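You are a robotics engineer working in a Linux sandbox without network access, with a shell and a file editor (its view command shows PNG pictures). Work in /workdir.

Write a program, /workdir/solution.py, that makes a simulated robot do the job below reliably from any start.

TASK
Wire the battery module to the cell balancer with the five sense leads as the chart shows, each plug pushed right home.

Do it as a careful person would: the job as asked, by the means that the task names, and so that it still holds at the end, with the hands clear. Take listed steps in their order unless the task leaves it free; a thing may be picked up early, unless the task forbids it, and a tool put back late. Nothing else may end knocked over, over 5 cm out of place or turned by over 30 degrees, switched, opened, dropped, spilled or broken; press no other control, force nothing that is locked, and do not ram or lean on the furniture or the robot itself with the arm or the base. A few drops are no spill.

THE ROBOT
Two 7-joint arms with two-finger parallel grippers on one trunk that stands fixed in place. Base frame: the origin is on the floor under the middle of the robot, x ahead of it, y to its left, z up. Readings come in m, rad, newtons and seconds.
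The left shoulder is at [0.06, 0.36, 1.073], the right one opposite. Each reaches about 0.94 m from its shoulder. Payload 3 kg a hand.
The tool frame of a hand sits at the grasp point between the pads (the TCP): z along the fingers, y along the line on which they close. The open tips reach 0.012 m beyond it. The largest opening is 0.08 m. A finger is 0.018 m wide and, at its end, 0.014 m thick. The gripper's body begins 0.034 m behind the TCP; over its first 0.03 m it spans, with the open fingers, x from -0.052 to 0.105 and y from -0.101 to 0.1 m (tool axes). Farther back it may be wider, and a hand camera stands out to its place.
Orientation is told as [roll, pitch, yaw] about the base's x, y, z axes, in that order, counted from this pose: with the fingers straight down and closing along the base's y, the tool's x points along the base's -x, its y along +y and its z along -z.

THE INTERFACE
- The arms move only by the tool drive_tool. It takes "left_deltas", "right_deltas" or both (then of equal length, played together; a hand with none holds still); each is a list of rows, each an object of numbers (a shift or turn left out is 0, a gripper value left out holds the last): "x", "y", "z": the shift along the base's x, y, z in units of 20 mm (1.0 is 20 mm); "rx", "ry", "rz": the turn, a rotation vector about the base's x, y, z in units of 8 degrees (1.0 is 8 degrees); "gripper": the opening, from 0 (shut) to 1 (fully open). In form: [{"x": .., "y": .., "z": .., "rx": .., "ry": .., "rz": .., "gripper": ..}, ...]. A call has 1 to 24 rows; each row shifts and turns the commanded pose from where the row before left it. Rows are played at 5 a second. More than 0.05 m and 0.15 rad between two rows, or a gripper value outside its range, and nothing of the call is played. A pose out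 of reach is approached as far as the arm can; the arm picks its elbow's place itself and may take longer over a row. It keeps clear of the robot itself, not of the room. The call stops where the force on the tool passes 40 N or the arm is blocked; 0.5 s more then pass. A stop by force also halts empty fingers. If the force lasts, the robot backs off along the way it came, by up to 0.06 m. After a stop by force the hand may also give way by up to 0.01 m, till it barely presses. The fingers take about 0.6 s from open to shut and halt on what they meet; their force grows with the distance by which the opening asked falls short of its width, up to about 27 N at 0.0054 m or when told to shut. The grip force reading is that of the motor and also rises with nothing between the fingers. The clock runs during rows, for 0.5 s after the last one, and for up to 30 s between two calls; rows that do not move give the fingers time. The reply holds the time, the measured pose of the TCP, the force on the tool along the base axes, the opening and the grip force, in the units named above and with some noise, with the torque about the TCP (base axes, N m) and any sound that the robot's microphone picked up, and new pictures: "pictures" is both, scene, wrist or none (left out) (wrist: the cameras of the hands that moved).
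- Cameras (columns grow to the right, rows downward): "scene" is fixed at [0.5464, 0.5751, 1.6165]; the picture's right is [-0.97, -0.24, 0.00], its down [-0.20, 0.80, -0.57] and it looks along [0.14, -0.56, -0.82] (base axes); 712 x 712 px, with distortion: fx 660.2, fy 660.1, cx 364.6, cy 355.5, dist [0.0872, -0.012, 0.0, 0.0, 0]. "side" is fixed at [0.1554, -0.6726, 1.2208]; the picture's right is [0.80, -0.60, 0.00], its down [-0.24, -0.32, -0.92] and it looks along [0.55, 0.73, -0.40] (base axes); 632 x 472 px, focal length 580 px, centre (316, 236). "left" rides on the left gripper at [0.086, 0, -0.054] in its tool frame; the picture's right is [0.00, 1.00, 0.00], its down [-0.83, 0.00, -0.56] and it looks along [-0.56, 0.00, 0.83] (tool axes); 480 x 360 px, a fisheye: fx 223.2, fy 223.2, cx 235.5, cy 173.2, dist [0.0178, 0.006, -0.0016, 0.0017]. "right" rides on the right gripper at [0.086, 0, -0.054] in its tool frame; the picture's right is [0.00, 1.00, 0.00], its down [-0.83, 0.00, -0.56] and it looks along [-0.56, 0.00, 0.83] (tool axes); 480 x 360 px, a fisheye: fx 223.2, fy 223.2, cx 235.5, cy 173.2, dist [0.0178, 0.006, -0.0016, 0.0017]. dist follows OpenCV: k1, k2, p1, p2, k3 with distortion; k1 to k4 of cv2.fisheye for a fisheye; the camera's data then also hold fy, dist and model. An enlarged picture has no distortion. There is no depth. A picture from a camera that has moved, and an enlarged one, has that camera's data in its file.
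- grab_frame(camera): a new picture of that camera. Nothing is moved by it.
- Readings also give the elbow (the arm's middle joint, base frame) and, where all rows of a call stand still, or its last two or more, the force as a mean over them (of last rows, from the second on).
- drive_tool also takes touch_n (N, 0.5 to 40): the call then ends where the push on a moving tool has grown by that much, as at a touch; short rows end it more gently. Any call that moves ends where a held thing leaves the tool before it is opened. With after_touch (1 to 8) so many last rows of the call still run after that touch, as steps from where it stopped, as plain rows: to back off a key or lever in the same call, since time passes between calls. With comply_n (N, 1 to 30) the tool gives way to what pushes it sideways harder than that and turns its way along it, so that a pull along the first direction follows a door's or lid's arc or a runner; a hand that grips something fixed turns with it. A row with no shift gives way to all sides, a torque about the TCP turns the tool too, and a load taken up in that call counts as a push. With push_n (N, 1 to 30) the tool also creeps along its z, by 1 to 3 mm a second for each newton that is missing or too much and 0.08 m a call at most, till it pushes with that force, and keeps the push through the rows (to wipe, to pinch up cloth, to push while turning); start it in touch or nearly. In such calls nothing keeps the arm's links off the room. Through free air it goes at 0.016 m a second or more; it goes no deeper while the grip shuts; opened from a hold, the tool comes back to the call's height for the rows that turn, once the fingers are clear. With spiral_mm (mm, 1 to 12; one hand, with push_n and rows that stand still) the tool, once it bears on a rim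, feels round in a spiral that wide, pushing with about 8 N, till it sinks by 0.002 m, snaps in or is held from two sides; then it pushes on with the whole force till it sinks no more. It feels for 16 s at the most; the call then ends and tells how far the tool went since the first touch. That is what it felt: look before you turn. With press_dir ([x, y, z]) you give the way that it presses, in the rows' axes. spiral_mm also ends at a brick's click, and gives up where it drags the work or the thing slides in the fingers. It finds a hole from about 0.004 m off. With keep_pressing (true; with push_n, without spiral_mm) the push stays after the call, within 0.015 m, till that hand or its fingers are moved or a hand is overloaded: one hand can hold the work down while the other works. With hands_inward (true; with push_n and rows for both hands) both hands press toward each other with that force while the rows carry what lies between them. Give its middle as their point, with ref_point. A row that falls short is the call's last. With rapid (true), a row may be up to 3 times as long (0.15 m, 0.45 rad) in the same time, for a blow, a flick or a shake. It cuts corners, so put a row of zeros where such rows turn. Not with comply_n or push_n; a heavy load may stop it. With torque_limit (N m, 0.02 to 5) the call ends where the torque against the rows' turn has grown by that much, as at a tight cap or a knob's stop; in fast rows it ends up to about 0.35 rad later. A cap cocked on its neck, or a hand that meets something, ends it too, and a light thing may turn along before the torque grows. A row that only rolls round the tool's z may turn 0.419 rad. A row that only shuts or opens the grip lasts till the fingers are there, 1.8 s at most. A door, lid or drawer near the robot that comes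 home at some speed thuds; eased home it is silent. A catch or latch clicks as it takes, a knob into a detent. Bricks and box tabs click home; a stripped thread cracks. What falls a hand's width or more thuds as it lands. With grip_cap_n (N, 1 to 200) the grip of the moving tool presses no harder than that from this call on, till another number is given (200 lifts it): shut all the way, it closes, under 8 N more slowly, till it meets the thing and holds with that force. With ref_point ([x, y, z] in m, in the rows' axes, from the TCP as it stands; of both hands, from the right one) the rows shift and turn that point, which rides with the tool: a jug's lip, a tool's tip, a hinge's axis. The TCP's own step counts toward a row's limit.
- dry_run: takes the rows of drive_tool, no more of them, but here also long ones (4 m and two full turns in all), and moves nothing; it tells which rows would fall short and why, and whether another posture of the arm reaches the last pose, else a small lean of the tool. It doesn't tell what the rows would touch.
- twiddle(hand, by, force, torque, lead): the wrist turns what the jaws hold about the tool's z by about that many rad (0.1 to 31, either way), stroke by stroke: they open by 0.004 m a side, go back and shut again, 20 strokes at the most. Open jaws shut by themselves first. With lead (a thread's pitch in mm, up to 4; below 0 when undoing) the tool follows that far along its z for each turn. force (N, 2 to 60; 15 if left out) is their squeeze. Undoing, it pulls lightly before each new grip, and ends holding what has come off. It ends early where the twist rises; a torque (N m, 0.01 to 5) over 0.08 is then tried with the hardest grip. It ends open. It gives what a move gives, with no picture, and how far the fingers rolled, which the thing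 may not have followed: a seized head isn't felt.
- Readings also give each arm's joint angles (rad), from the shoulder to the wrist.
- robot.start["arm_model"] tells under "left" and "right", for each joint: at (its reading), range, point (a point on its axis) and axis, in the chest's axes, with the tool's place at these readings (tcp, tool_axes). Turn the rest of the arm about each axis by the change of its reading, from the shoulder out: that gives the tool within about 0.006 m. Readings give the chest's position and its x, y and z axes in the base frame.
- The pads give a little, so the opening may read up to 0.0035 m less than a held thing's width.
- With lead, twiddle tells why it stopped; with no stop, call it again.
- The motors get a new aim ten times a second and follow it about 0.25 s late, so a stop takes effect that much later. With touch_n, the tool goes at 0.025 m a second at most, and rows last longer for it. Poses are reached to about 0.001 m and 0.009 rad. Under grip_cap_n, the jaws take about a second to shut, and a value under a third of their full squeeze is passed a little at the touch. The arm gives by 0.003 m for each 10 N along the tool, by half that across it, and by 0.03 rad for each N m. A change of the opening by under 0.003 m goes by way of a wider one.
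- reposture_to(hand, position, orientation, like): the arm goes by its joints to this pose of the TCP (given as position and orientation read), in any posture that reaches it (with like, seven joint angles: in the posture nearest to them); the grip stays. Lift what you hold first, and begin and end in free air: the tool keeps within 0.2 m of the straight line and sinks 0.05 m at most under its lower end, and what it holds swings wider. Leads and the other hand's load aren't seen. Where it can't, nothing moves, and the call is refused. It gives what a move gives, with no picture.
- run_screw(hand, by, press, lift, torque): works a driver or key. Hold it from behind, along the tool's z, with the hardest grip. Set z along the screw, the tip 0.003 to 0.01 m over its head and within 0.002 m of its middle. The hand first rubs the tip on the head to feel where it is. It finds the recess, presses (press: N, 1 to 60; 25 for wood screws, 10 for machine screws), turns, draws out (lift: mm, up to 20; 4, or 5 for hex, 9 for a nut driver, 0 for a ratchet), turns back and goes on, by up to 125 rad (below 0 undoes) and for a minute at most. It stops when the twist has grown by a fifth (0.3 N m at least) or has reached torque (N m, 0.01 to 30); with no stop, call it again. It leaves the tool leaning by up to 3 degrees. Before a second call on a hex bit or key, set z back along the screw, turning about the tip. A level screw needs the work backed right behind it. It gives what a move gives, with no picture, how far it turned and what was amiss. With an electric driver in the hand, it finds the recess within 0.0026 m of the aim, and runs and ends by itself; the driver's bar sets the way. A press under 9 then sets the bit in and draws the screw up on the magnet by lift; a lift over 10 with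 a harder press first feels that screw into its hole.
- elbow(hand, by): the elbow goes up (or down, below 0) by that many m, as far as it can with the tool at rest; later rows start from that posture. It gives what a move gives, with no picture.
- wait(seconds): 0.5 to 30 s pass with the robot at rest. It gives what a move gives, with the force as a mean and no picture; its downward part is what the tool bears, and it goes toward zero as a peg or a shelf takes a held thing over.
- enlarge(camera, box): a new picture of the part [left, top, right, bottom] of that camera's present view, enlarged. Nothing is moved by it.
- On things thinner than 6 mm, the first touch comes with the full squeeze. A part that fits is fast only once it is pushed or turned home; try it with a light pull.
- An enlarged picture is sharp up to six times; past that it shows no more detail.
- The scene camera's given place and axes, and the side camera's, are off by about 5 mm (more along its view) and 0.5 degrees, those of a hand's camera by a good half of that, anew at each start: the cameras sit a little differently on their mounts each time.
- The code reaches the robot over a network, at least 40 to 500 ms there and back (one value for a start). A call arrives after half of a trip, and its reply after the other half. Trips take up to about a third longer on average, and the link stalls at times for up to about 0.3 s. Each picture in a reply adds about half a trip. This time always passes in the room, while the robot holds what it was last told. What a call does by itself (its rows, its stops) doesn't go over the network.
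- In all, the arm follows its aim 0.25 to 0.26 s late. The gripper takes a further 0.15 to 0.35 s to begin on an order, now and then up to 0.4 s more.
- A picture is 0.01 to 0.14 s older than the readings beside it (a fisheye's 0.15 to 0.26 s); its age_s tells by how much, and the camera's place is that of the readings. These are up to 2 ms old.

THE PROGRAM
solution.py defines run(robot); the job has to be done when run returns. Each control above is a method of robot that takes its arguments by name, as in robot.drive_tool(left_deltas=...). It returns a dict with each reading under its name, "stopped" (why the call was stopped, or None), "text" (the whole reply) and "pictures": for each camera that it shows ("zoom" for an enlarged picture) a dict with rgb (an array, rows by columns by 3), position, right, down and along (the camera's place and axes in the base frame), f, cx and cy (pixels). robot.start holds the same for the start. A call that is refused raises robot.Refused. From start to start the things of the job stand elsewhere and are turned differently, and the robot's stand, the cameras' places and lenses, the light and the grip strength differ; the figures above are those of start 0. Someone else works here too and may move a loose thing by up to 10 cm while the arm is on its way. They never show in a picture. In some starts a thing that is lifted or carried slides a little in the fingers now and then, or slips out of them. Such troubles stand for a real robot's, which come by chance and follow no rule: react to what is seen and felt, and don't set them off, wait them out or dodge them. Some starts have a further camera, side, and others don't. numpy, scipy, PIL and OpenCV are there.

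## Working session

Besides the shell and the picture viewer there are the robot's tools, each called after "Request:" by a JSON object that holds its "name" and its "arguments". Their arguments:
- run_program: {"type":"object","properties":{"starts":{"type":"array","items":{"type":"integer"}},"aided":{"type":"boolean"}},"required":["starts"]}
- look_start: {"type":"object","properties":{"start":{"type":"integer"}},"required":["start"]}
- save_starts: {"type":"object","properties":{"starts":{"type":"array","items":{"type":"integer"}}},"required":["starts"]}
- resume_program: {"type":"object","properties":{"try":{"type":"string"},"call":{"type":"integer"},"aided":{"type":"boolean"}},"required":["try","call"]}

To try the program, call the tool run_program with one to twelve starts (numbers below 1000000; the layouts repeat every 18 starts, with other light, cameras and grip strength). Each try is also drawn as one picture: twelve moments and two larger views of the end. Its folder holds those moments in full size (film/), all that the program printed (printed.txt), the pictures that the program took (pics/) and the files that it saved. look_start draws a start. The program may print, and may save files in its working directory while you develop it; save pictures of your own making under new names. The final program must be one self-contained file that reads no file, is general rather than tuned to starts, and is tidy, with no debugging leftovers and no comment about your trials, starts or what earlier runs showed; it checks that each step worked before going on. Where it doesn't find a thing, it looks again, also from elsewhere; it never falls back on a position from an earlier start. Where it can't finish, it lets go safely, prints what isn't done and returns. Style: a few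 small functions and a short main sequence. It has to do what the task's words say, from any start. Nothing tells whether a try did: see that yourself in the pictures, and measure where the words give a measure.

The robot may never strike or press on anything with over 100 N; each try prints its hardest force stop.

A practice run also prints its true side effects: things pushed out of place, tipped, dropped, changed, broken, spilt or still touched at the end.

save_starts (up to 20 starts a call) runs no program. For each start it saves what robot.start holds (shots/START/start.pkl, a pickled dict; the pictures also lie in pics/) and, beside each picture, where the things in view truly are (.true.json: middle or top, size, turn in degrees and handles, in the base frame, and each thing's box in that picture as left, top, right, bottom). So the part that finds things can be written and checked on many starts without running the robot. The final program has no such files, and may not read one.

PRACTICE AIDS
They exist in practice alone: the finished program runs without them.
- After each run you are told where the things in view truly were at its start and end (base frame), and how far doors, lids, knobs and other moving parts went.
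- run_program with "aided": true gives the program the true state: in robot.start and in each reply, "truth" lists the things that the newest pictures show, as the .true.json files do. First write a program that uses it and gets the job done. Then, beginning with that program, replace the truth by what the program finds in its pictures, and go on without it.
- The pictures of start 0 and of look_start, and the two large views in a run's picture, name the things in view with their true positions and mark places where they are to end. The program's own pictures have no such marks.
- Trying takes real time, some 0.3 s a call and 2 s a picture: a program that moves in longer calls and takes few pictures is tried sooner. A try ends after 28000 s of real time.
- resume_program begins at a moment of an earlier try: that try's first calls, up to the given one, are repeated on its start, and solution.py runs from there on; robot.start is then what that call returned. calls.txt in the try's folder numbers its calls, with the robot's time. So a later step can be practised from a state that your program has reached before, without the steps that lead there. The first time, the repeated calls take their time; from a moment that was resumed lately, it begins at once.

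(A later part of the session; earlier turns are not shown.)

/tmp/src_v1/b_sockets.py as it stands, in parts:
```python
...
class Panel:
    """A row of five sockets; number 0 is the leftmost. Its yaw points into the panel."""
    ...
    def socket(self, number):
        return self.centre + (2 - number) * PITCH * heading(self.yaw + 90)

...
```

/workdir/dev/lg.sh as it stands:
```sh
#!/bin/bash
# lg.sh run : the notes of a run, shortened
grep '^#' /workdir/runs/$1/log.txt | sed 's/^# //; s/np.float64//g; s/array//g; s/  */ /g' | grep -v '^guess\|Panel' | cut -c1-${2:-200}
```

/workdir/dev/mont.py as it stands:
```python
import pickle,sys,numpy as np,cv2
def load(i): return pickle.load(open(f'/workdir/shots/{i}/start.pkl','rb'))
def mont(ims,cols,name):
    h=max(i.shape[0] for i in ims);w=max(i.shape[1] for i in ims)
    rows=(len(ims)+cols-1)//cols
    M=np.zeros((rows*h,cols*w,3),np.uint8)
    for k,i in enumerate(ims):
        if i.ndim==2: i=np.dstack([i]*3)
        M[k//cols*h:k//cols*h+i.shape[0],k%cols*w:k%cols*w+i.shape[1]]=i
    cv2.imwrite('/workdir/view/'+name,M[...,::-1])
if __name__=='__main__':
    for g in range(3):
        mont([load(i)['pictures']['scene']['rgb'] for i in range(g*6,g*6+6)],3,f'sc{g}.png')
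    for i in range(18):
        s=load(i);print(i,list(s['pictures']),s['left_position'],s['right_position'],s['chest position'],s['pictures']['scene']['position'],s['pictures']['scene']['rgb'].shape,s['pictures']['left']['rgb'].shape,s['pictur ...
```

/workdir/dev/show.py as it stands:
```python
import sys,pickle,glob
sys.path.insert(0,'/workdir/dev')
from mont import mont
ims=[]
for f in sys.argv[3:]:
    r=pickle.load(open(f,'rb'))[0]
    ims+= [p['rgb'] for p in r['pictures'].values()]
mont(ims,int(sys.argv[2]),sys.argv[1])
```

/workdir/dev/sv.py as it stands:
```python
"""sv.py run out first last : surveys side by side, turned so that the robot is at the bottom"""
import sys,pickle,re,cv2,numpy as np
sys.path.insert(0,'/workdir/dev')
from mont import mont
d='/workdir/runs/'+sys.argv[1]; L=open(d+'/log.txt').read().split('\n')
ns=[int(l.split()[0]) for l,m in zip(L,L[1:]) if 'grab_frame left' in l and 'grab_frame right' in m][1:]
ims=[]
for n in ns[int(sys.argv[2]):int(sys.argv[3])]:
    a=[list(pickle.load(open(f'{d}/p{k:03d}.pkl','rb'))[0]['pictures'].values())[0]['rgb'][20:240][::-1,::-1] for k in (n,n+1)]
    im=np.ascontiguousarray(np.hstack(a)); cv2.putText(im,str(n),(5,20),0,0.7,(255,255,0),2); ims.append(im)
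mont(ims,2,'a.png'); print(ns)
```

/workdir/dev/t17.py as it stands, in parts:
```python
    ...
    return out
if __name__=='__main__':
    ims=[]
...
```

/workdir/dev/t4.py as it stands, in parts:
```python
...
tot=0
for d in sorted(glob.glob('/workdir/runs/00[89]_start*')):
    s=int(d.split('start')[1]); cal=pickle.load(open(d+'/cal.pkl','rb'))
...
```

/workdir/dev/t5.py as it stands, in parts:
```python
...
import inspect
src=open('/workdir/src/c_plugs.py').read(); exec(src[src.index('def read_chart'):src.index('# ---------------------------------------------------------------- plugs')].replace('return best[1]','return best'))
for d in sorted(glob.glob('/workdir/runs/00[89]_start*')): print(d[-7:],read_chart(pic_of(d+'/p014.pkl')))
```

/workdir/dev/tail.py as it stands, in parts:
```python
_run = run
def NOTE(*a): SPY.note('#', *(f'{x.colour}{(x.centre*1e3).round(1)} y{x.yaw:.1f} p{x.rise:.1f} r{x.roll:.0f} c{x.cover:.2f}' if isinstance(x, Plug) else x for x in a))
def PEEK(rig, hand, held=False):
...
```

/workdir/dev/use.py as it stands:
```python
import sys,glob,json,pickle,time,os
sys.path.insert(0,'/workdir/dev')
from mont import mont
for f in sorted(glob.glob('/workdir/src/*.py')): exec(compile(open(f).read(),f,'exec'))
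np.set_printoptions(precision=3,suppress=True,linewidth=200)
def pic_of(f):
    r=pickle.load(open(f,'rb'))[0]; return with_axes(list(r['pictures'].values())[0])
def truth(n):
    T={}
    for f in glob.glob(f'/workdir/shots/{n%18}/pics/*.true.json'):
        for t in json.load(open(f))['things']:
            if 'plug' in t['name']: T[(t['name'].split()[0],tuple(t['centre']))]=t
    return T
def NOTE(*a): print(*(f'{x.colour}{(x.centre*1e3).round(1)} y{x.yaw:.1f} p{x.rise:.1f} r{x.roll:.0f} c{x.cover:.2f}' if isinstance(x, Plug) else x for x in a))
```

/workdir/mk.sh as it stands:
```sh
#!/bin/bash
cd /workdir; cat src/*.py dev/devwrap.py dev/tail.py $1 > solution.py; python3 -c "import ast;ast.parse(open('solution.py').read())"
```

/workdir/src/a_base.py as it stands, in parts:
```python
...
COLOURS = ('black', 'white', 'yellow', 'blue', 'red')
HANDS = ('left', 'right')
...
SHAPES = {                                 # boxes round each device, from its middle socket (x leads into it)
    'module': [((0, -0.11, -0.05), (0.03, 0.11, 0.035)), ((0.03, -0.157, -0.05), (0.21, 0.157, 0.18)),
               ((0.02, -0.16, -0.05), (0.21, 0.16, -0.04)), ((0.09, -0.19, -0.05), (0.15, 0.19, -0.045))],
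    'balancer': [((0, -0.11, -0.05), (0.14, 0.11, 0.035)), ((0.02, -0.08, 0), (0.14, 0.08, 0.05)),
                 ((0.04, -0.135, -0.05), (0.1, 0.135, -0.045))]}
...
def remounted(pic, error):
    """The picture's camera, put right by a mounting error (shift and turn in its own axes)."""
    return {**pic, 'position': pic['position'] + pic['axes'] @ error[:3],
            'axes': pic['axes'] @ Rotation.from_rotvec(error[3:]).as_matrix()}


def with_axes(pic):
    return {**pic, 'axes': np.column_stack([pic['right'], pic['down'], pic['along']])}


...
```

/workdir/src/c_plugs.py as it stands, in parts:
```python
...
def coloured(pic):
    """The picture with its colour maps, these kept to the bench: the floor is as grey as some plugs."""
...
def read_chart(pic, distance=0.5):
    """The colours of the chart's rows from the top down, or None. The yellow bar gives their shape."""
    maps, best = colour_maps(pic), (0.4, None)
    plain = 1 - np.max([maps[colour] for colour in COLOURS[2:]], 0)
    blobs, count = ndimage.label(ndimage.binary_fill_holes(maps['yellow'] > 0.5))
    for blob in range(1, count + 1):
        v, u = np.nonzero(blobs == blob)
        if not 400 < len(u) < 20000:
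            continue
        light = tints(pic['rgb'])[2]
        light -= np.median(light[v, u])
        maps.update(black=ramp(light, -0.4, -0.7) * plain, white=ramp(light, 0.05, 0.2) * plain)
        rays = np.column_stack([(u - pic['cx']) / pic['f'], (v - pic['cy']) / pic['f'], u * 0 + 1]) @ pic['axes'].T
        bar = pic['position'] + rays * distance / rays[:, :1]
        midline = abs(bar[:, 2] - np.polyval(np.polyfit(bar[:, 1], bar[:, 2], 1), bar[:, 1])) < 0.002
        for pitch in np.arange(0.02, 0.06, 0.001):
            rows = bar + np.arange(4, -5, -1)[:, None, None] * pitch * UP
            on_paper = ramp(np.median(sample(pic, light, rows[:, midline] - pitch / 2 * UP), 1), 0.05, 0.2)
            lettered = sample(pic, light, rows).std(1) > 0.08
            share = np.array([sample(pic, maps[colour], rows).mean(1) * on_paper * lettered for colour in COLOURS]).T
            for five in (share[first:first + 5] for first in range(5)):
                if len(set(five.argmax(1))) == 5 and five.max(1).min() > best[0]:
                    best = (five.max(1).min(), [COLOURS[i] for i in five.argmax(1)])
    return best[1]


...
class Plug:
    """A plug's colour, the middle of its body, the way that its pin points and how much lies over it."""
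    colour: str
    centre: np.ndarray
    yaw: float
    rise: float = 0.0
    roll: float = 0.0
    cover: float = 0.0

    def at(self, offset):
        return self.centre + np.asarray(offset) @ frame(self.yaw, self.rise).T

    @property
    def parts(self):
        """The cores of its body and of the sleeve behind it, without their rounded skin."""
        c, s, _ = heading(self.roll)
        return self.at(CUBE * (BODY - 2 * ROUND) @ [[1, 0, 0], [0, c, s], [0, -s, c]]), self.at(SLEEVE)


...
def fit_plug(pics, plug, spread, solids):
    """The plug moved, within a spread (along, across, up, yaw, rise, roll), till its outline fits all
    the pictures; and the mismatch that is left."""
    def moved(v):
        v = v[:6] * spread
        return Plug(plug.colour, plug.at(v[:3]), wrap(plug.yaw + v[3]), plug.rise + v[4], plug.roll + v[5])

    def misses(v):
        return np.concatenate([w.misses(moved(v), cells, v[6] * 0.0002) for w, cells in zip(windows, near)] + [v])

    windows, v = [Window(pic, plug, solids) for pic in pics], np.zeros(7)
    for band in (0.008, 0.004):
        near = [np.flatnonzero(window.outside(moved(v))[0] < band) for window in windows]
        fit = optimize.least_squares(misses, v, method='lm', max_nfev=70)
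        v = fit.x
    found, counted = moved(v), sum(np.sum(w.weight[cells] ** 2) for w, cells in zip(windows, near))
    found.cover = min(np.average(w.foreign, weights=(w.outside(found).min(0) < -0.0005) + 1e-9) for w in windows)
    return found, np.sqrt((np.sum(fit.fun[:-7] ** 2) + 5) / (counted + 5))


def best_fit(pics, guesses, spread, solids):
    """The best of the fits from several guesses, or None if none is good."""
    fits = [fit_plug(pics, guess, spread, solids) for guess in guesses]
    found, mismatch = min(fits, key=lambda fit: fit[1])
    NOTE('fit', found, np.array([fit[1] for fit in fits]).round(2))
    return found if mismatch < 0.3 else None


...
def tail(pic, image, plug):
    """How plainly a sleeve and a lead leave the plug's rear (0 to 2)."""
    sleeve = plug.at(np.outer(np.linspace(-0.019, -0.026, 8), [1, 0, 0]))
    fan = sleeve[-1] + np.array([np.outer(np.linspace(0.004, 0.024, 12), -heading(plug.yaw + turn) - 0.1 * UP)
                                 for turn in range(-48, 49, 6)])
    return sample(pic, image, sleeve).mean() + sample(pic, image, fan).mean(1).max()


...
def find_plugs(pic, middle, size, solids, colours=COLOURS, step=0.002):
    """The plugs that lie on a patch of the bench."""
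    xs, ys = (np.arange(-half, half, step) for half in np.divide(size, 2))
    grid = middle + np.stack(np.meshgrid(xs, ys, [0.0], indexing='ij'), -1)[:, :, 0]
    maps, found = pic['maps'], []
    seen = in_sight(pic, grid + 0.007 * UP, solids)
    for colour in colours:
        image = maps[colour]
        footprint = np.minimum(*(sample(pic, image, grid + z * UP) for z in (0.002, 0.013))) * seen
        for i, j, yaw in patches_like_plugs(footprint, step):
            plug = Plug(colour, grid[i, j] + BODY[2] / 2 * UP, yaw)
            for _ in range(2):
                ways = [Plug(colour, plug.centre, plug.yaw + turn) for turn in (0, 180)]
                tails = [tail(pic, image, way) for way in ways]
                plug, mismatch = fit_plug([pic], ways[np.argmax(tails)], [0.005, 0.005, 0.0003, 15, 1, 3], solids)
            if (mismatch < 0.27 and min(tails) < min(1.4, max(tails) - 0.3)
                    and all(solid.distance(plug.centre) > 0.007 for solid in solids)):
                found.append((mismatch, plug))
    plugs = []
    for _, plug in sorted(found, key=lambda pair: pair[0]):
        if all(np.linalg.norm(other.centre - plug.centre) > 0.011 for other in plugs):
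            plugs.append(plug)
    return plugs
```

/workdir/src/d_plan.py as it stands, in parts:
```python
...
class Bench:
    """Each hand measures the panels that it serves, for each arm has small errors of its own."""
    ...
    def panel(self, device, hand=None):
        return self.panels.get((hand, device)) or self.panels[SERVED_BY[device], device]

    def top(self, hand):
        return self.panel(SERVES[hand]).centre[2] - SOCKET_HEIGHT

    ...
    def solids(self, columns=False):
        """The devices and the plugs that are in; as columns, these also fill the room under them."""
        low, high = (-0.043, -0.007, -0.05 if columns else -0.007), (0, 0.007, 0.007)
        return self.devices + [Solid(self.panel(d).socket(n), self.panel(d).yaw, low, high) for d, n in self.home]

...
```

```bash
cd /workdir && for s in 61 67 71 54; do echo == $s; dev/lg.sh 013_start$s 150 | grep '^gaps\|TROUBLE\|^depth2\|False$'; done; for s in 58 61 62 67 71 54; do dev/lg.sh 013_start$s 150 | grep '^depth ' | awk '{$1="";printf "%s;",$0}' | sed 's/\([0-9]\.[0-9]\)[0-9]*/\1/g; s/True//g'; echo; done
```

```text
== 61
gaps module {0: 0.2, 1: 0.9, 2: 0.8, 3: 0.6, 4: 0.6}
gaps balancer {0: -0.3, 1: 0.6, 2: 0.4, 3: 0.2, 4: -0.2}
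== 67
TROUBLE a lead lies over the plug
gaps module {0: -0.2, 1: 0.3, 2: 0.4, 3: 0.5, 4: -0.2}
gaps balancer {0: 14.0, 1: 0.3, 2: 0.3, 3: 0.0, 4: -0.0}
gaps module {0: -0.5, 1: 0.2, 2: 0.2, 3: 0.2, 4: -0.5}
gaps balancer {0: 14.0, 1: 0.6, 2: 0.5, 3: 0.2, 4: 0.2}
== 71
TROUBLE the plug is not in the fingers as it should be
gaps module {0: -1.1, 1: 0.2, 2: 0.7, 3: 1.4, 4: 2.2}
gaps balancer {0: 14.0, 1: 1.7, 2: 0.6, 3: -0.1, 4: -0.3}
gaps module {0: -1.2, 1: -0.1, 2: 0.6, 3: 1.2, 4: 1.8}
gaps balancer {0: -0.6, 1: 1.4, 2: 0.5, 3: -0.1, 4: -0.4}
== 54
gaps module {0: 0.2, 1: 0.5, 2: 0.7, 3: 0.3, 4: 0.2}
gaps balancer {0: -0.5, 1: 0.5, 2: 0.4, 3: 0.1, 4: 0.0}
 [-3.6 -1.1 1.3 0.2 -1.2] False; [-0.8 0.2 1.9 -0.8 -2.5] False; [-0.8 0.0 0.1 -0.1 -1.8] ; [ 1.3 -0.5 -0.2 -0.0 -1.6] ; [ 0.9 -0.9 -0.5 -0.1 -1.6 ] ; [ 2.2 -0.9 -0.7 -0.6 -2.8] ; [-1.8 0.2 3.2 -0.1 -0.6] ; [-1.7 0.6 2.2 -0.2 -2.1] ; [-0.2 0.1 1.5 -0.1 -1.7] ; [-0.8 0.3 1.2 -0.5 -2.9] ;
 [ 1.1 -0.8 -0.4 -0.3 -2.9] ; [ 1.5 -0.5 -0.5 -0.0 -1.5] ; [-0.2 0.6 0.9 -0.1 -1.2] ; [-0.8 0.4 1.2 -0.0 -1.9] ; [-0.5 -1.6 1.1 0.1 -2.6] ; [-1.4 -0.7 1.1 -0.3 -1.9] ; [-0.8 -1.2 0.9 -0.3 -2.5] ; [ 0.8 -1.0 1.0 -0.7 -2.6] ; [-1.8 -1.0 0.4 -0.4 -2.9] ; [-1.8 0.9 1.4 -0.4 -1.8] ;
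 [ 0.6 0.2 0.3 0.3 -2.7] ; [ 1.3 0.0 0.3 0.6 -1.4] ; [ 0.5 0.7 1.2 -0.2 -1.3] ; [-0.9 1.1 1.2 -0.3 -1.8 ] ; [ 1.0 -0.0 -0.3 0.0 -1.7 ] ; [-0.5 0.2 0.0 -0.2 -1.4] ; [ 0.7 0.0 -0.1 0.2 -1.3 ] ; [ 0.7 -0.3 0.0 0.1 -0.8] ; [-0.8 0.2 0.2 -0.0 -2.8] ;
 [-1.5 -0.9 -2.9 -0.9 -4.2 ] ; [-0.3 0.1 0.4 0.4 -1.5] ; [-0.3 0.5 0.4 0.2 -2.2] ; [-0.0 -0.1 0.4 -0.0 -1.5] ; [-0.0 0.8 0.3 -0.1 -2.1] ; [-0.0 0.3 0.1 0.0 -2.5] ; [-1.3 -2.7 -1.8 0.2 -3.5] ; [-3.4 -1.5 1.5 -0.0 -2.4] ; [-1.7 -1.1 0.9 -0.2 -1.8] ; [-2.0 -1.0 1.4 -0.8 -2.3] ;
 [ 0.8 1.0 -1.1 0.3 -2.2] ; [-2.0 0.1 0.6 0.2 -1.3] ; [-2.6 -0.2 0.6 0.3 -1.2] ; [-1.9 -0.0 0.1 0.0 -1.1] ; [-1.6 0.1 0.5 0.0 -2.0] ; [-2.9 -0.0 1.0 0.1 -3.0] ; [ 0.3 0.7 -0.4 0.3 -1.9] ; [-0.2 0.7 -0.0 0.0 -1.8] ; [-0.4 0.3 -0.3 0.2 -1.5] ; [-8.9 0.8 1.1 -0.3 -2.1] ;
 [ 0.7 -0.0 0.1 0.2 -1.2] ; [-0.5 0.1 0.6 0.0 -1.6] ; [ 0.4 -0.3 0.9 0.4 -1.1] ; [-1.4 0.8 1.3 -0.2 -2.7] ; [-0.6 1.2 1.7 -0.3 -2.0] ; [ 0.0 0.1 0.2 0.1 -1.6] ; [ 0.5 0.1 0.5 0.0 -2.1 ] ; [-0.4 0.5 1.1 0.1 -1.3 ] ; [-1.1 1.0 1.7 0.0 -2.3] ; [-1.1 0.6 1.6 0.2 -1.4] ;
```

```bash
cd /workdir && python3 dev/sv.py 013_start58 0 8; cp view/a.png view/b.png; python3 dev/sv.py 013_start62 0 4; grep -n -A22 "STEP ('balancer', 4) shift" runs/013_start62/log.txt | cut -c1-170 | head -40
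```

```text
[17, 37, 58, 78, 94, 125, 146, 164, 183, 201, 219, 237, 255, 273, 290, 302, 322]
[25, 40, 57, 78, 94, 114, 134, 153, 171, 189, 208, 228, 247, 264]
35:# STEP ('balancer', 4) shift right (0, -32, 0.004) (False,)
36-27 42.9 drive r 16 [0.6252, -0.0518, 0.8684] [0.4, 40.2, -88.9] F [0.0, 0.5, -1.4] w 0.0224 q [0.2, 0.5, 0.2, 2.0, 1.0, 0.7, 1.1]
37-28 enlarge right [240, 165, 357, 282]
38-29 45.1 drive r 6 [0.6876, -0.0543, 0.8389] [-0.1, 32.3, -89.1] F [-0.5, 0.7, -0.3] w 0.0224 q [0.3, 0.7, 0.1, 1.7, 0.8, 0.7, 1.3]
39-30 enlarge right [166, 140, 308, 282]
40-# fit red[689.1 -50.1 746.8] y-91.0 p1.2 r1 c0.00 [0.11 0.11 0.14 0.15]
41-# guess red[687.9 -50.4 746.6] y-89.1 p-0.3 r1 c0.00
42-# true [([0.688, -0.051, 0.747], 179.0, 90)]
43-31 48.0 drive r 3 [0.689, -0.0549, 0.7768] [-0.2, 30.9, -90.8] F [-0.2, 0.2, 0.3] w 0.0224 q [0.3, 0.8, 0.1, 1.7, 0.8, 0.6, 1.3]
44-32 49.4 drive r 1 [0.6885, -0.0565, 0.7578] [-0.2, 30.9, -90.8] F [0.1, -0.4, 0.5] w 0.0224 q [0.3, 0.9, 0.1, 1.6, 0.8, 0.6, 1.2]
45-33 50.7 drive r 1 [0.6884, -0.0566, 0.7577] [-0.2, 30.9, -91.3] F [-0.1, -0.8, -0.5] w 0.0111 q [0.3, 0.9, 0.1, 1.6, 0.8, 0.6, 1.2]
46-34 51.7 drive r 2 [0.6899, -0.0443, 0.8187] [-0.3, 30.8, -91.3] F [0.1, 0.1, -0.2] w 0.0111 q [0.3, 0.8, 0.1, 1.7, 0.8, 0.6, 1.3]
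47-35 54.5 drive r 7 [0.5731, 0.0841, 0.7766] [-0.3, 32.1, -80.0] F [0.9, -0.5, 0.0] w 0.0111 q [0.5, 0.8, 0.2, 1.8, 0.8, 0.5, 1.3]
48-36 56.3 drive r 1 [0.5729, 0.0843, 0.7582] [-0.2, 32.0, -80.0] F [-1.1, -0.3, 1.6] w 0.0111 q [0.5, 0.8, 0.2, 1.8, 0.9, 0.5, 1.2] stopped in row 1 (right hand): the fo
49-37 57.9 drive r 1 [0.5728, 0.0844, 0.758] [-0.1, 32.0, -79.9] F [-0.8, 0.6, 2.4] w 0.0223 q [0.5, 0.8, 0.2, 1.8, 0.9, 0.5, 1.2]
50-38 58.9 drive r 2 [0.5713, 0.0852, 0.8067] [-0.3, 31.9, -80.1] F [-0.4, 0.6, -0.3] w 0.0222 q [0.5, 0.7, 0.2, 1.8, 0.8, 0.5, 1.3]
51-39 62.4 drive r 14 [0.5927, -0.0251, 0.9319] [0.2, -10.0, 0.1] F [1.0, 1.3, 0.7] w 0.0222 q [0.6, 0.3, -0.0, 2.0, -0.1, 0.6, 0.7]
52-40 grab_frame left None
53-41 grab_frame right None
54-# ends m0(21,157,80)c b0(110,-71,-89)0 m1(131,151,83)0 b1(186,-82,-102)0 m2(-2,159,79)X b2(45,-77,-95)c m3(172,163,93)0 b3(131,-74,-85)0 m4(77,188,85)c
55-# STEP ('module', 4) shift left (15, -32, 0.004) (False,)
56-42 72.5 drive l 17 [0.6355, 0.4758, 0.8694] [0.2, 40.1, 100.4] F [-0.2, -0.9, 0.6] w 0.029 q [-0.0, 0.5, -0.4, 1.9, 1.0, 1.1, 0.7]
57-43 enlarge left [117, 165, 233, 281]
```

View /workdir/view/b.png

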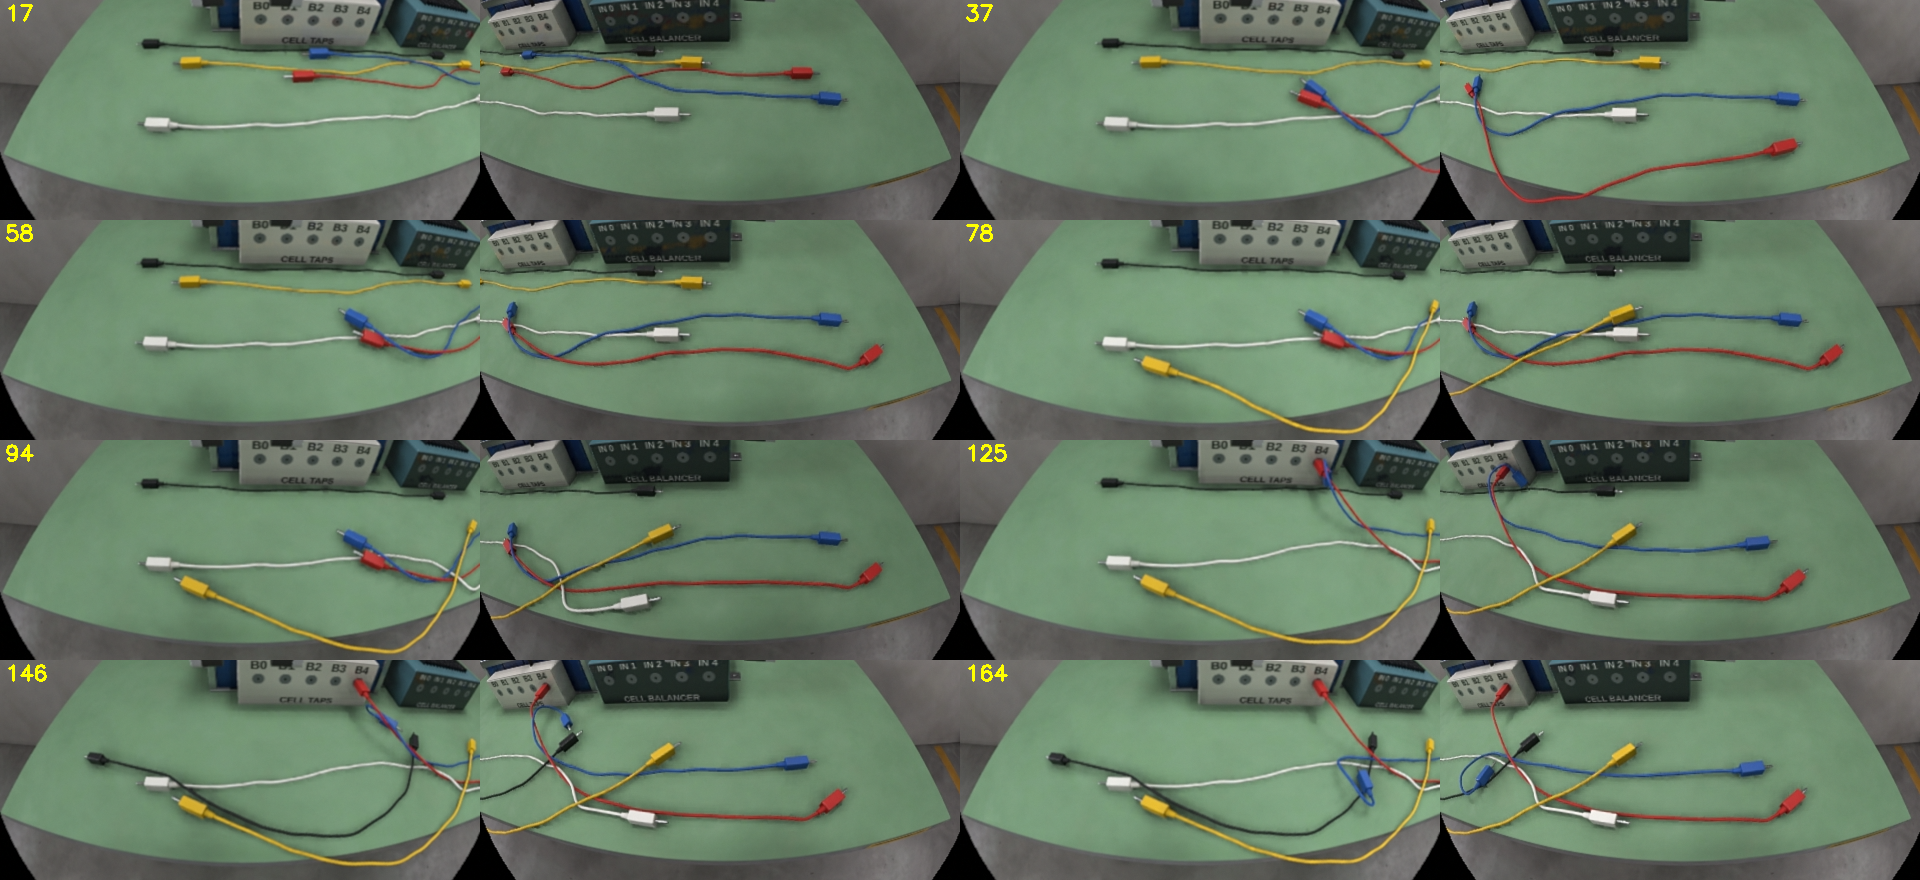

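View /workdir/view/a.png

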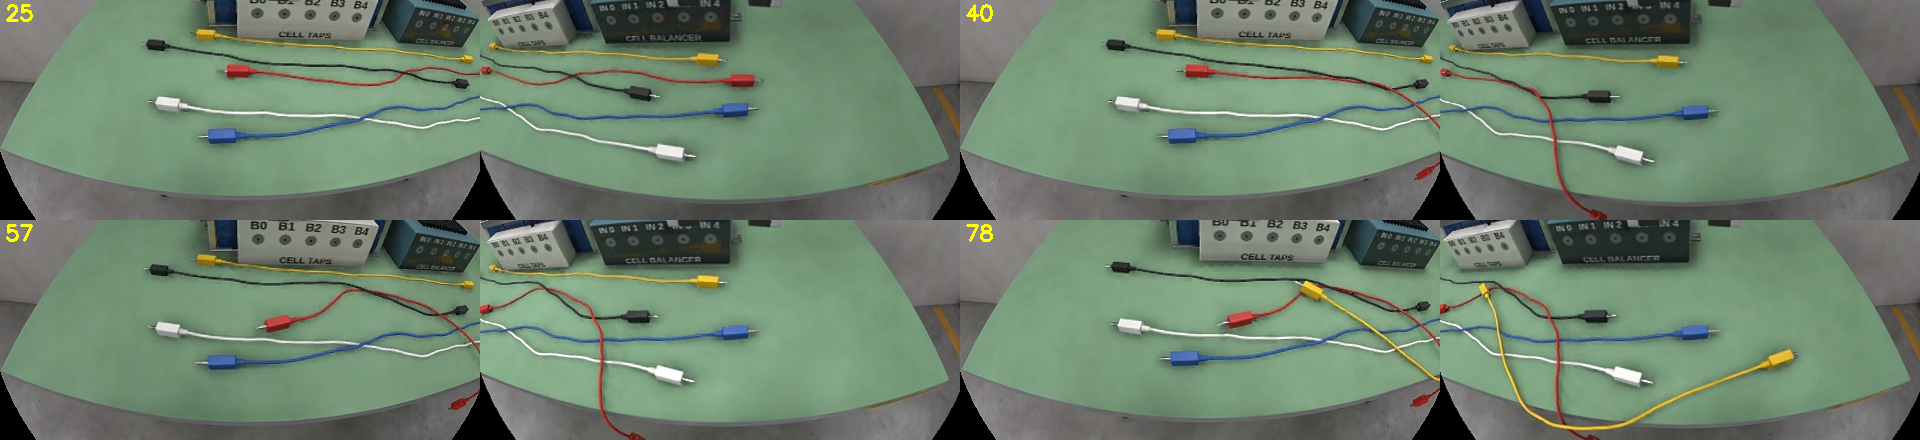

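```bash
cd /workdir && python3 - <<'E'
s=open('src/c_plugs.py').read()
s=s.replace("""    cover: float = 0.0
""","""    cover: float = 0.0
    mismatch: float = 0.0
""")
s=s.replace('''    """A plug's colour, the middle of its body, the way that its pin points and how much lies over it."""''','''    """A plug's colour, the middle of its body, the way that its pin points, how much lies over it
    and how badly its outline fits the pictures."""''')
s=s.replace('''    """The plug moved, within a spread (along, across, up, yaw, rise, roll), till its outline fits all
    the pictures; and the mismatch that is left."""''','''    """The plug moved, within a spread (along, across, up, yaw, rise, roll), till its outline fits."""''')
s=s.replace("""    return found, np.sqrt((np.sum(fit.fun[:-7] ** 2) + 5) / (counted + 5))
""","""    found.mismatch = np.sqrt((np.sum(fit.fun[:-7] ** 2) + 5) / (counted + 5))
    return found
""")
s=s.replace("""    fits = [fit_plug(pics, guess, spread, solids) for guess in guesses]
    found, mismatch = min(fits, key=lambda fit: fit[1])
    NOTE('fit', found, np.array([fit[1] for fit in fits]).round(2))
    return found if mismatch < 0.3 else None
""","""    found = min((fit_plug(pics, guess, spread, solids) for guess in guesses), key=lambda plug: plug.mismatch)
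    NOTE('fit', found)
    return found if found.mismatch < 0.3 else None
""")
s=s.replace("plug, mismatch = fit_plug([pic], ways","plug = fit_plug([pic], ways").replace("if (mismatch < 0.27 and","if (plug.mismatch < 0.27 and").replace("found.append((mismatch, plug))","found.append(plug)").replace("for _, plug in sorted(found, key=lambda pair: pair[0]):","for plug in sorted(found, key=lambda plug: plug.mismatch):")
open('src/c_plugs.py','w').write(s)
for f in ('dev/tail.py','dev/use.py'):
    s=open(f).read(); s=s.replace("c{x.cover:.2f}'","c{x.cover:.2f} m{x.mismatch:.2f}'"); open(f,'w').write(s)
E
cat > dev/rp.py <<'E'
"""replay of a run's surveys"""
from use import *
import re,ast
def load_run(run):
    d='/workdir/runs/'+run; L=open(d+'/log.txt').read().split('\n'); bench=Bench(); E={}
    for l in L:
        g=re.match(r'# (left|right) (\w+) Panel\(centre=array\(\[(.*?)\]\), yaw=(?:np.float64\()?(.*?)\)+ \[(.*?)\]',l)
        if g: bench.panels[g[1],g[2]]=Panel(np.array(g[3].split(','),float),float(g[4])); E[g[1]]=np.array(g[5].split(),float)/1e3
    bench.chart=list(COLOURS)
    ns=[int(l.split()[0]) for l,m in zip(L,L[1:]) if 'grab_frame left' in l and 'grab_frame right' in m][1:]
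    return d,L,bench,E,ns
def survey_at(d,bench,E,n):
    rs=[pickle.load(open(f'{d}/p{k:03d}.pkl','rb'))[0] for k in (n,n+1)]
    T={}
    for r in rs:
        for t in r.get('truth') or []:
            if 'plug' in t['name']: T[t['name'].split()[0],tuple(t['centre'])]=t
    bench.home={(dv,k) for dv in SHAPES for k in range(5) if any(np.linalg.norm(np.array(c)-bench.panel(dv).socket(k))<0.022 for _,c in T)}
    return [remounted(with_axes(r['pictures'][h]),E[h]) for r,h in zip(rs,HANDS)],T
def one(run):
    d,L,bench,E,ns=load_run(run); out=[]
    for n in ns:
        pics,T=survey_at(d,bench,E,n); seen=set(); line=[]
        for h,pic in zip(HANDS,pics):
            pic=coloured(pic)
            for p in find_plugs(pic,np.array([bench.front-0.06,pic['position'][1],bench.top(h)]),(0.44,0.7),bench.solids()):
                dd,k=min(((np.linalg.norm(np.array(k[1])[:2]-p.centre[:2]),k) for k in T if k[0]==p.colour),default=(1,None))
                if dd>0.02: line.append(f'FALSE {h[0]} {p.colour} {p.centre[:2]} m{p.mismatch:.2f}')
                else:
                    seen.add(k); out.append(p.mismatch)
        line+=[f'MISS {k[0]} {k[1]}' for k in T if k not in seen and k[1][2]<0.775 and not any(k2[0]==k[0] and np.linalg.norm(np.subtract(k2[1],k[1]))<0.004 for k2 in seen)]
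        if line: print(run,n,' | '.join(line),flush=True)
    print(run,len(ns),'surveys; true mismatch',np.percentile(out,[50,90,97,100]),flush=True)
if __name__=='__main__':
    from multiprocessing import Pool
    cv2.setNumThreads(1)
    Pool(2).map(one,sys.argv[1:],1)
E
cd dev; time OMP_NUM_THREADS=1 python3 rp.py 012_start57 013_start58 013_start62 013_start67 013_start71 013_start54
```

```text
013_start58 58 FALSE l black [0.765 0.231] m0.24 | FALSE l black [0.762 0.363] m0.26
013_start58 78 FALSE l black [0.766 0.255] m0.27
013_start58 94 FALSE l black [0.764 0.292] m0.24
013_start58 125 FALSE l black [0.763 0.188] m0.21 | MISS blue (0.764, 0.17, 0.765)
013_start58 183 MISS black (0.653, 0.583, 0.749)
012_start57 228 MISS yellow (0.528, 0.334, 0.657)
012_start57 243 MISS white (0.746, 0.304, 0.747) | MISS yellow (0.527, 0.334, 0.656)
012_start57 261 MISS yellow (0.528, 0.333, 0.65)
012_start57 279 MISS yellow (0.526, 0.334, 0.647)
012_start57 15 surveys; true mismatch [0.14  0.188 0.24  0.255]
013_start62 40 MISS red (0.523, 0.086, 0.663)
013_start62 57 MISS red (0.52, 0.092, 0.652)
013_start58 17 surveys; true mismatch [0.135 0.167 0.222 0.253]
013_start62 78 MISS red (0.519, 0.093, 0.651)
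013_start62 94 MISS red (0.519, 0.093, 0.651)
013_start62 114 MISS red (0.518, 0.173, 0.531)
013_start62 134 MISS red (0.518, 0.173, 0.531)
013_start62 153 MISS red (0.517, 0.172, 0.528)
013_start62 171 MISS red (0.517, 0.172, 0.528)
013_start62 189 MISS red (0.516, 0.204, 0.449)
013_start62 208 MISS red (0.516, 0.204, 0.449)
013_start62 228 MISS red (0.52, 0.209, 0.45)
013_start62 247 MISS red (0.52, 0.209, 0.45)
013_start62 264 MISS red (0.52, 0.209, 0.45)
013_start62 14 surveys; true mismatch [0.133 0.165 0.184 0.21 ]
013_start67 296 FALSE l white [0.593 0.093] m0.27
013_start67 17 surveys; true mismatch [0.136 0.167 0.202 0.237]
013_start71 16 surveys; true mismatch [0.14  0.17  0.184 0.209]
013_start54 117 MISS black (0.648, -0.109, 0.747)
013_start54 15 surveys; true mismatch [0.126 0.159 0.17  0.219]
real	3m3.134s
user	5m27.987s
sys	0m5.077s
```

```bash
cd /workdir && grep -B16 -A3 "TROUBLE" runs/013_start71/log.txt | sed 's/ q \[[^]]*\]//' | cut -c1-190; echo; grep -B14 "^# depth \[-8.9" runs/013_start71/log.txt | sed 's/ q \[[^]]*\]//' | cut -c1-250; grep -h heard runs/01[23]*/log.txt | sed 's/.*heard/heard/' | cut -c1-60 | sort | uniq -c;  grep -h "left the tool\|leaves\|slid" runs/01[23]*/log.txt | cut -c1-300 | head
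```

```text
227 grab_frame right None
# ends b2(92,48,-43)15 b3(185,-119,-65)0 b4(9,-119,-52)-28
# STEP ('balancer', 2) plug_in right (15, 18.0, -0.005) ()
228 444.6 drive r 7 [0.6483, 0.071, 0.8679] [-0.3, -9.7, -27.4] F [-0.7, -1.1, 0.1] w 0.0293
229 enlarge right [238, 63, 371, 196]
230 447.0 drive r 6 [0.6771, 0.1246, 0.8379] [-0.3, -17.7, -27.6] F [0.1, 0.8, 0.3] w 0.0293
231 enlarge right [151, 50, 320, 219]
# fit yellow[677.2 120.4 751.3] y-29.3 p-18.3 r-0 c0.02 [0.25 0.25 0.31 0.31]
# guess yellow[679.2 122.  746.2] y-42.6 p-0.3 r0 c0.00
# true [([0.682, 0.121, 0.748], -130.0, 87)]
232 452.2 drive r 5 [0.6781, 0.1208, 0.7816] [-0.2, -0.4, -14.3] F [0.2, -0.2, 0.2] w 0.0293
233 453.4 drive r 2 [0.6761, 0.1196, 0.7816] [-0.2, -0.4, -14.3] F [-0.1, -0.4, 0.0] w 0.0293
234 454.8 drive r 1 [0.6768, 0.1199, 0.7666] [0.3, -0.6, -14.4] F [1.0, 0.5, 2.6] w 0.0296
235 456.2 drive r 1 [0.6762, 0.119, 0.7645] [0.0, -0.5, -14.4] F [0.2, 0.9, 1.1] w 0.0111
236 457.4 drive r 2 [0.6647, 0.1255, 0.8245] [-0.1, -0.3, -14.3] F [0.1, 0.3, -0.8] w 0.0111
237 459.2 drive r 5 [0.6344, 0.0732, 0.8402] [0.1, 12.0, 0.0] F [9.7, 5.0, -3.3] w 0.0028
# TROUBLE the plug is not in the fingers as it should be
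238 461.0 drive r 1 [0.6343, 0.073, 0.8403] [0.0, 12.2, 0.1] F [0.1, -0.4, 0.3] w 0.0216
239 462.1 drive r 2 [0.6338, 0.0726, 0.8895] [-0.1, 12.2, 0.0] F [0.2, -0.2, 0.1] w 0.0216
240 463.9 drive r 5 [0.5906, -0.0255, 0.929] [0.2, -9.9, 0.0] F [0.2, -0.2, -1.3] w 0.0216

283 enlarge right [151, 54, 320, 223]
# fit yellow[701.9  88.4 746.6] y-26.6 p1.8 r-3 c0.04 [0.25 0.25 0.25 0.25]
# guess yellow[702.5  88.6 746.2] y-27.0 p-0.2 r1 c0.00
# true [([0.705, 0.088, 0.748], -116.0, 87)]
284 547.4 drive r 3 [0.6954, 0.0896, 0.7743] [0.1, -19.7, 1.4] F [0.1, 0.5, 1.4] w 0.0362
285 548.6 drive r 2 [0.6967, 0.0897, 0.7756] [0.1, -19.7, 1.4] F [-0.6, -0.3, 0.2] w 0.0362
286 550.0 drive r 1 [0.6982, 0.0898, 0.7609] [0.2, -19.8, 1.3] F [1.1, 0.3, 2.0] w 0.0363
287 551.6 drive r 1 [0.6977, 0.09, 0.7612] [0.3, -19.6, 1.3] F [1.2, 2.2, 4.0] w 0.0116
288 552.7 drive r 2 [0.6875, 0.0935, 0.818] [0.0, -19.3, 1.3] F [0.2, 0.8, -0.4] w 0.0111
289 554.7 drive r 6 [0.6325, 0.0742, 0.8407] [-0.2, 12.0, -0.4] F [-1.3, 0.4, 0.0] w 0.011
290 enlarge right [161, 169, 316, 324]
# held yellow seen [ 0.   0.  -0.6] -6.7 true [(array([10.7, -0.1, -2. ]), np.float64(-2.0))]
291 557.3 drive r 7 [0.7235, 0.0747, 0.8005] [-0.1, -24.7, -0.2] F [0.1, -0.1, -0.4] w 0.011
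292 561.4 drive r 2 [0.7411, 0.0754, 0.802] [-0.6, -22.5, -0.3] F [-1.5, 0.3, 1.6] w 0.011 the right tool went since the first touch: [0.0084, 0.0005, 0.0018] heard: snap stopped in row 2 (right hand): it sank and bears again, or is held from two sid
# depth [-8.9101  0.8913  1.1954 -0.3177 -2.1663] True
      1 heard: snap
     44 heard: snap stopped in row 2 (left hand): it sank and bears 
     29 heard: snap stopped in row 2 (right hand): it sank and bears
      2 heard: snap stops so far: 1, the hardest at 40 N stopped in 
```

```bash
cd /workdir && python3 dev/show.py b.png 4 runs/013_start71/p{229,231,283,290}.pkl; python3 dev/sv.py 013_start71 9 15; dev/lg.sh 013_start71 230 | grep '^ends\|^STEP\|^TROU'
```

```text
[25, 40, 59, 76, 97, 116, 134, 152, 170, 188, 206, 226, 241, 259, 278, 296]
ends m0(136,80,91)0 b0(118,-159,-87)0 m1(183,169,87)0 b1(207,-71,-92)0 m2(63,165,94)c b2(50,-73,-88)X m3(103,50,90)c/0.19 b3(91,-188,-88)0 m4(122,98,116)c b4(2,-122,-80)0
STEP ('module', 4) shift left (208, 18, 0.011) (False,)
ends m0(136,81,91)0 b0(118,-159,-86)0 m1(183,169,87)0 b1(207,-71,-92)0 m2(63,164,94)c b2(50,-73,-88)X m3(71,52,79)X b3(91,-185,-88)0 m4(148,39,68)0 b4(3,-118,-81)c
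STEP ('balancer', 3) shift right (0, 18.0, -0.005) (True,)
ends m0(136,81,91)0 b0(119,-160,-86)0 m1(183,169,87)0 b1(207,-72,-92)0 m2(63,164,94)c b2(51,-73,-89)c m3(128,7,63)28/0.02 b3(160,-192,-82)0 m4(158,84,106)0 b4(3,-118,-82)c
STEP ('module', 2) shift left (0, -20, 0.004) (False,)
ends m0(136,81,90)0 b0(119,-160,-88)0 m1(183,170,87)0 b1(207,-72,-92)0 m2(119,89,51)0 b2(51,-69,-88)X m3(122,7,61)0 b3(160,-193,-81)0 m4(158,87,108)0 b4(3,-118,-82)c
STEP ('module', 2) shift left (0, 18.0, -0.005) (True,)
ends m0(135,79,94)0 b0(119,-159,-86)0 m1(183,169,87)0 b1(207,-72,-92)0 m2(151,101,50)0 b2(119,-22,-55)0 m3(121,6,61)0 b3(160,-193,-78)0 m4(159,87,105)0 b4(9,-119,-51)-28
STEP ('balancer', 0) plug_in left (0, 18.0, -0.005) ()
ends m0(134,69,90)0 m1(183,169,87)0 b1(207,-72,-92)0 m2(153,102,47)0 b2(99,38,-31)0 m3(122,6,61)0 b3(160,-193,-79)0 m4(160,88,102)0 b4(9,-120,-50)-28
STEP ('module', 4) plug_in left (0, 18.0, -0.005) ()
ends m0(134,69,91)0 m1(183,169,87)0 b1(207,-71,-92)0 m2(153,102,46)0 b2(99,37,-31)0 m3(122,7,61)-15 b3(160,-193,-78)0 b4(9,-119,-52)-28
STEP ('module', 3) plug_in left (-15, 18.0, -0.005) ()
ends m0(134,69,91)0 m1(183,169,87)0 b1(206,-71,-92)0 m2(152,102,46)0 b2(99,37,-30)0 b3(179,-143,-65)0 b4(9,-119,-52)-28
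STEP ('module', 2) plug_in left (0, 18.0, -0.005) ()
ends m0(134,69,92)0 m1(183,170,87)0 b1(206,-71,-92)0 b2(99,37,-30)0 b3(179,-143,-65)0 b4(9,-119,-52)-28
STEP ('module', 1) plug_in left (0, 18.0, -0.005) ()
ends m0(133,69,93)0 b1(206,-71,-92)0 b2(99,37,-29)0 b3(179,-142,-64)0 b4(9,-119,-52)-28
STEP ('module', 0) plug_in left (0, 18.0, -0.005) ()
ends b1(206,-71,-92)0 b2(100,48,-34)0 b3(179,-142,-64)0 b4(9,-119,-52)-28
STEP ('balancer', 1) plug_in left (0, 18.0, -0.005) ()
ends b2(92,48,-43)15 b3(185,-119,-65)0 b4(9,-119,-52)-28
STEP ('balancer', 2) plug_in right (15, 18.0, -0.005) ()
TROUBLE the plug is not in the fingers as it should be
ends b2(69,13,-25)28 b3(185,-120,-62)0 b4(9,-120,-52)-28
STEP ('balancer', 3) plug_in right (0, 18.0, -0.005) ()
ends b2(69,14,-27)28 b4(9,-120,-52)-28
STEP ('balancer', 4) plug_in right (-28, 18.0, -0.005) ()
ends b2(69,14,-27)28
STEP ('balancer', 2) plug_in right (28, 18.0, -0.005) ()
ends
```

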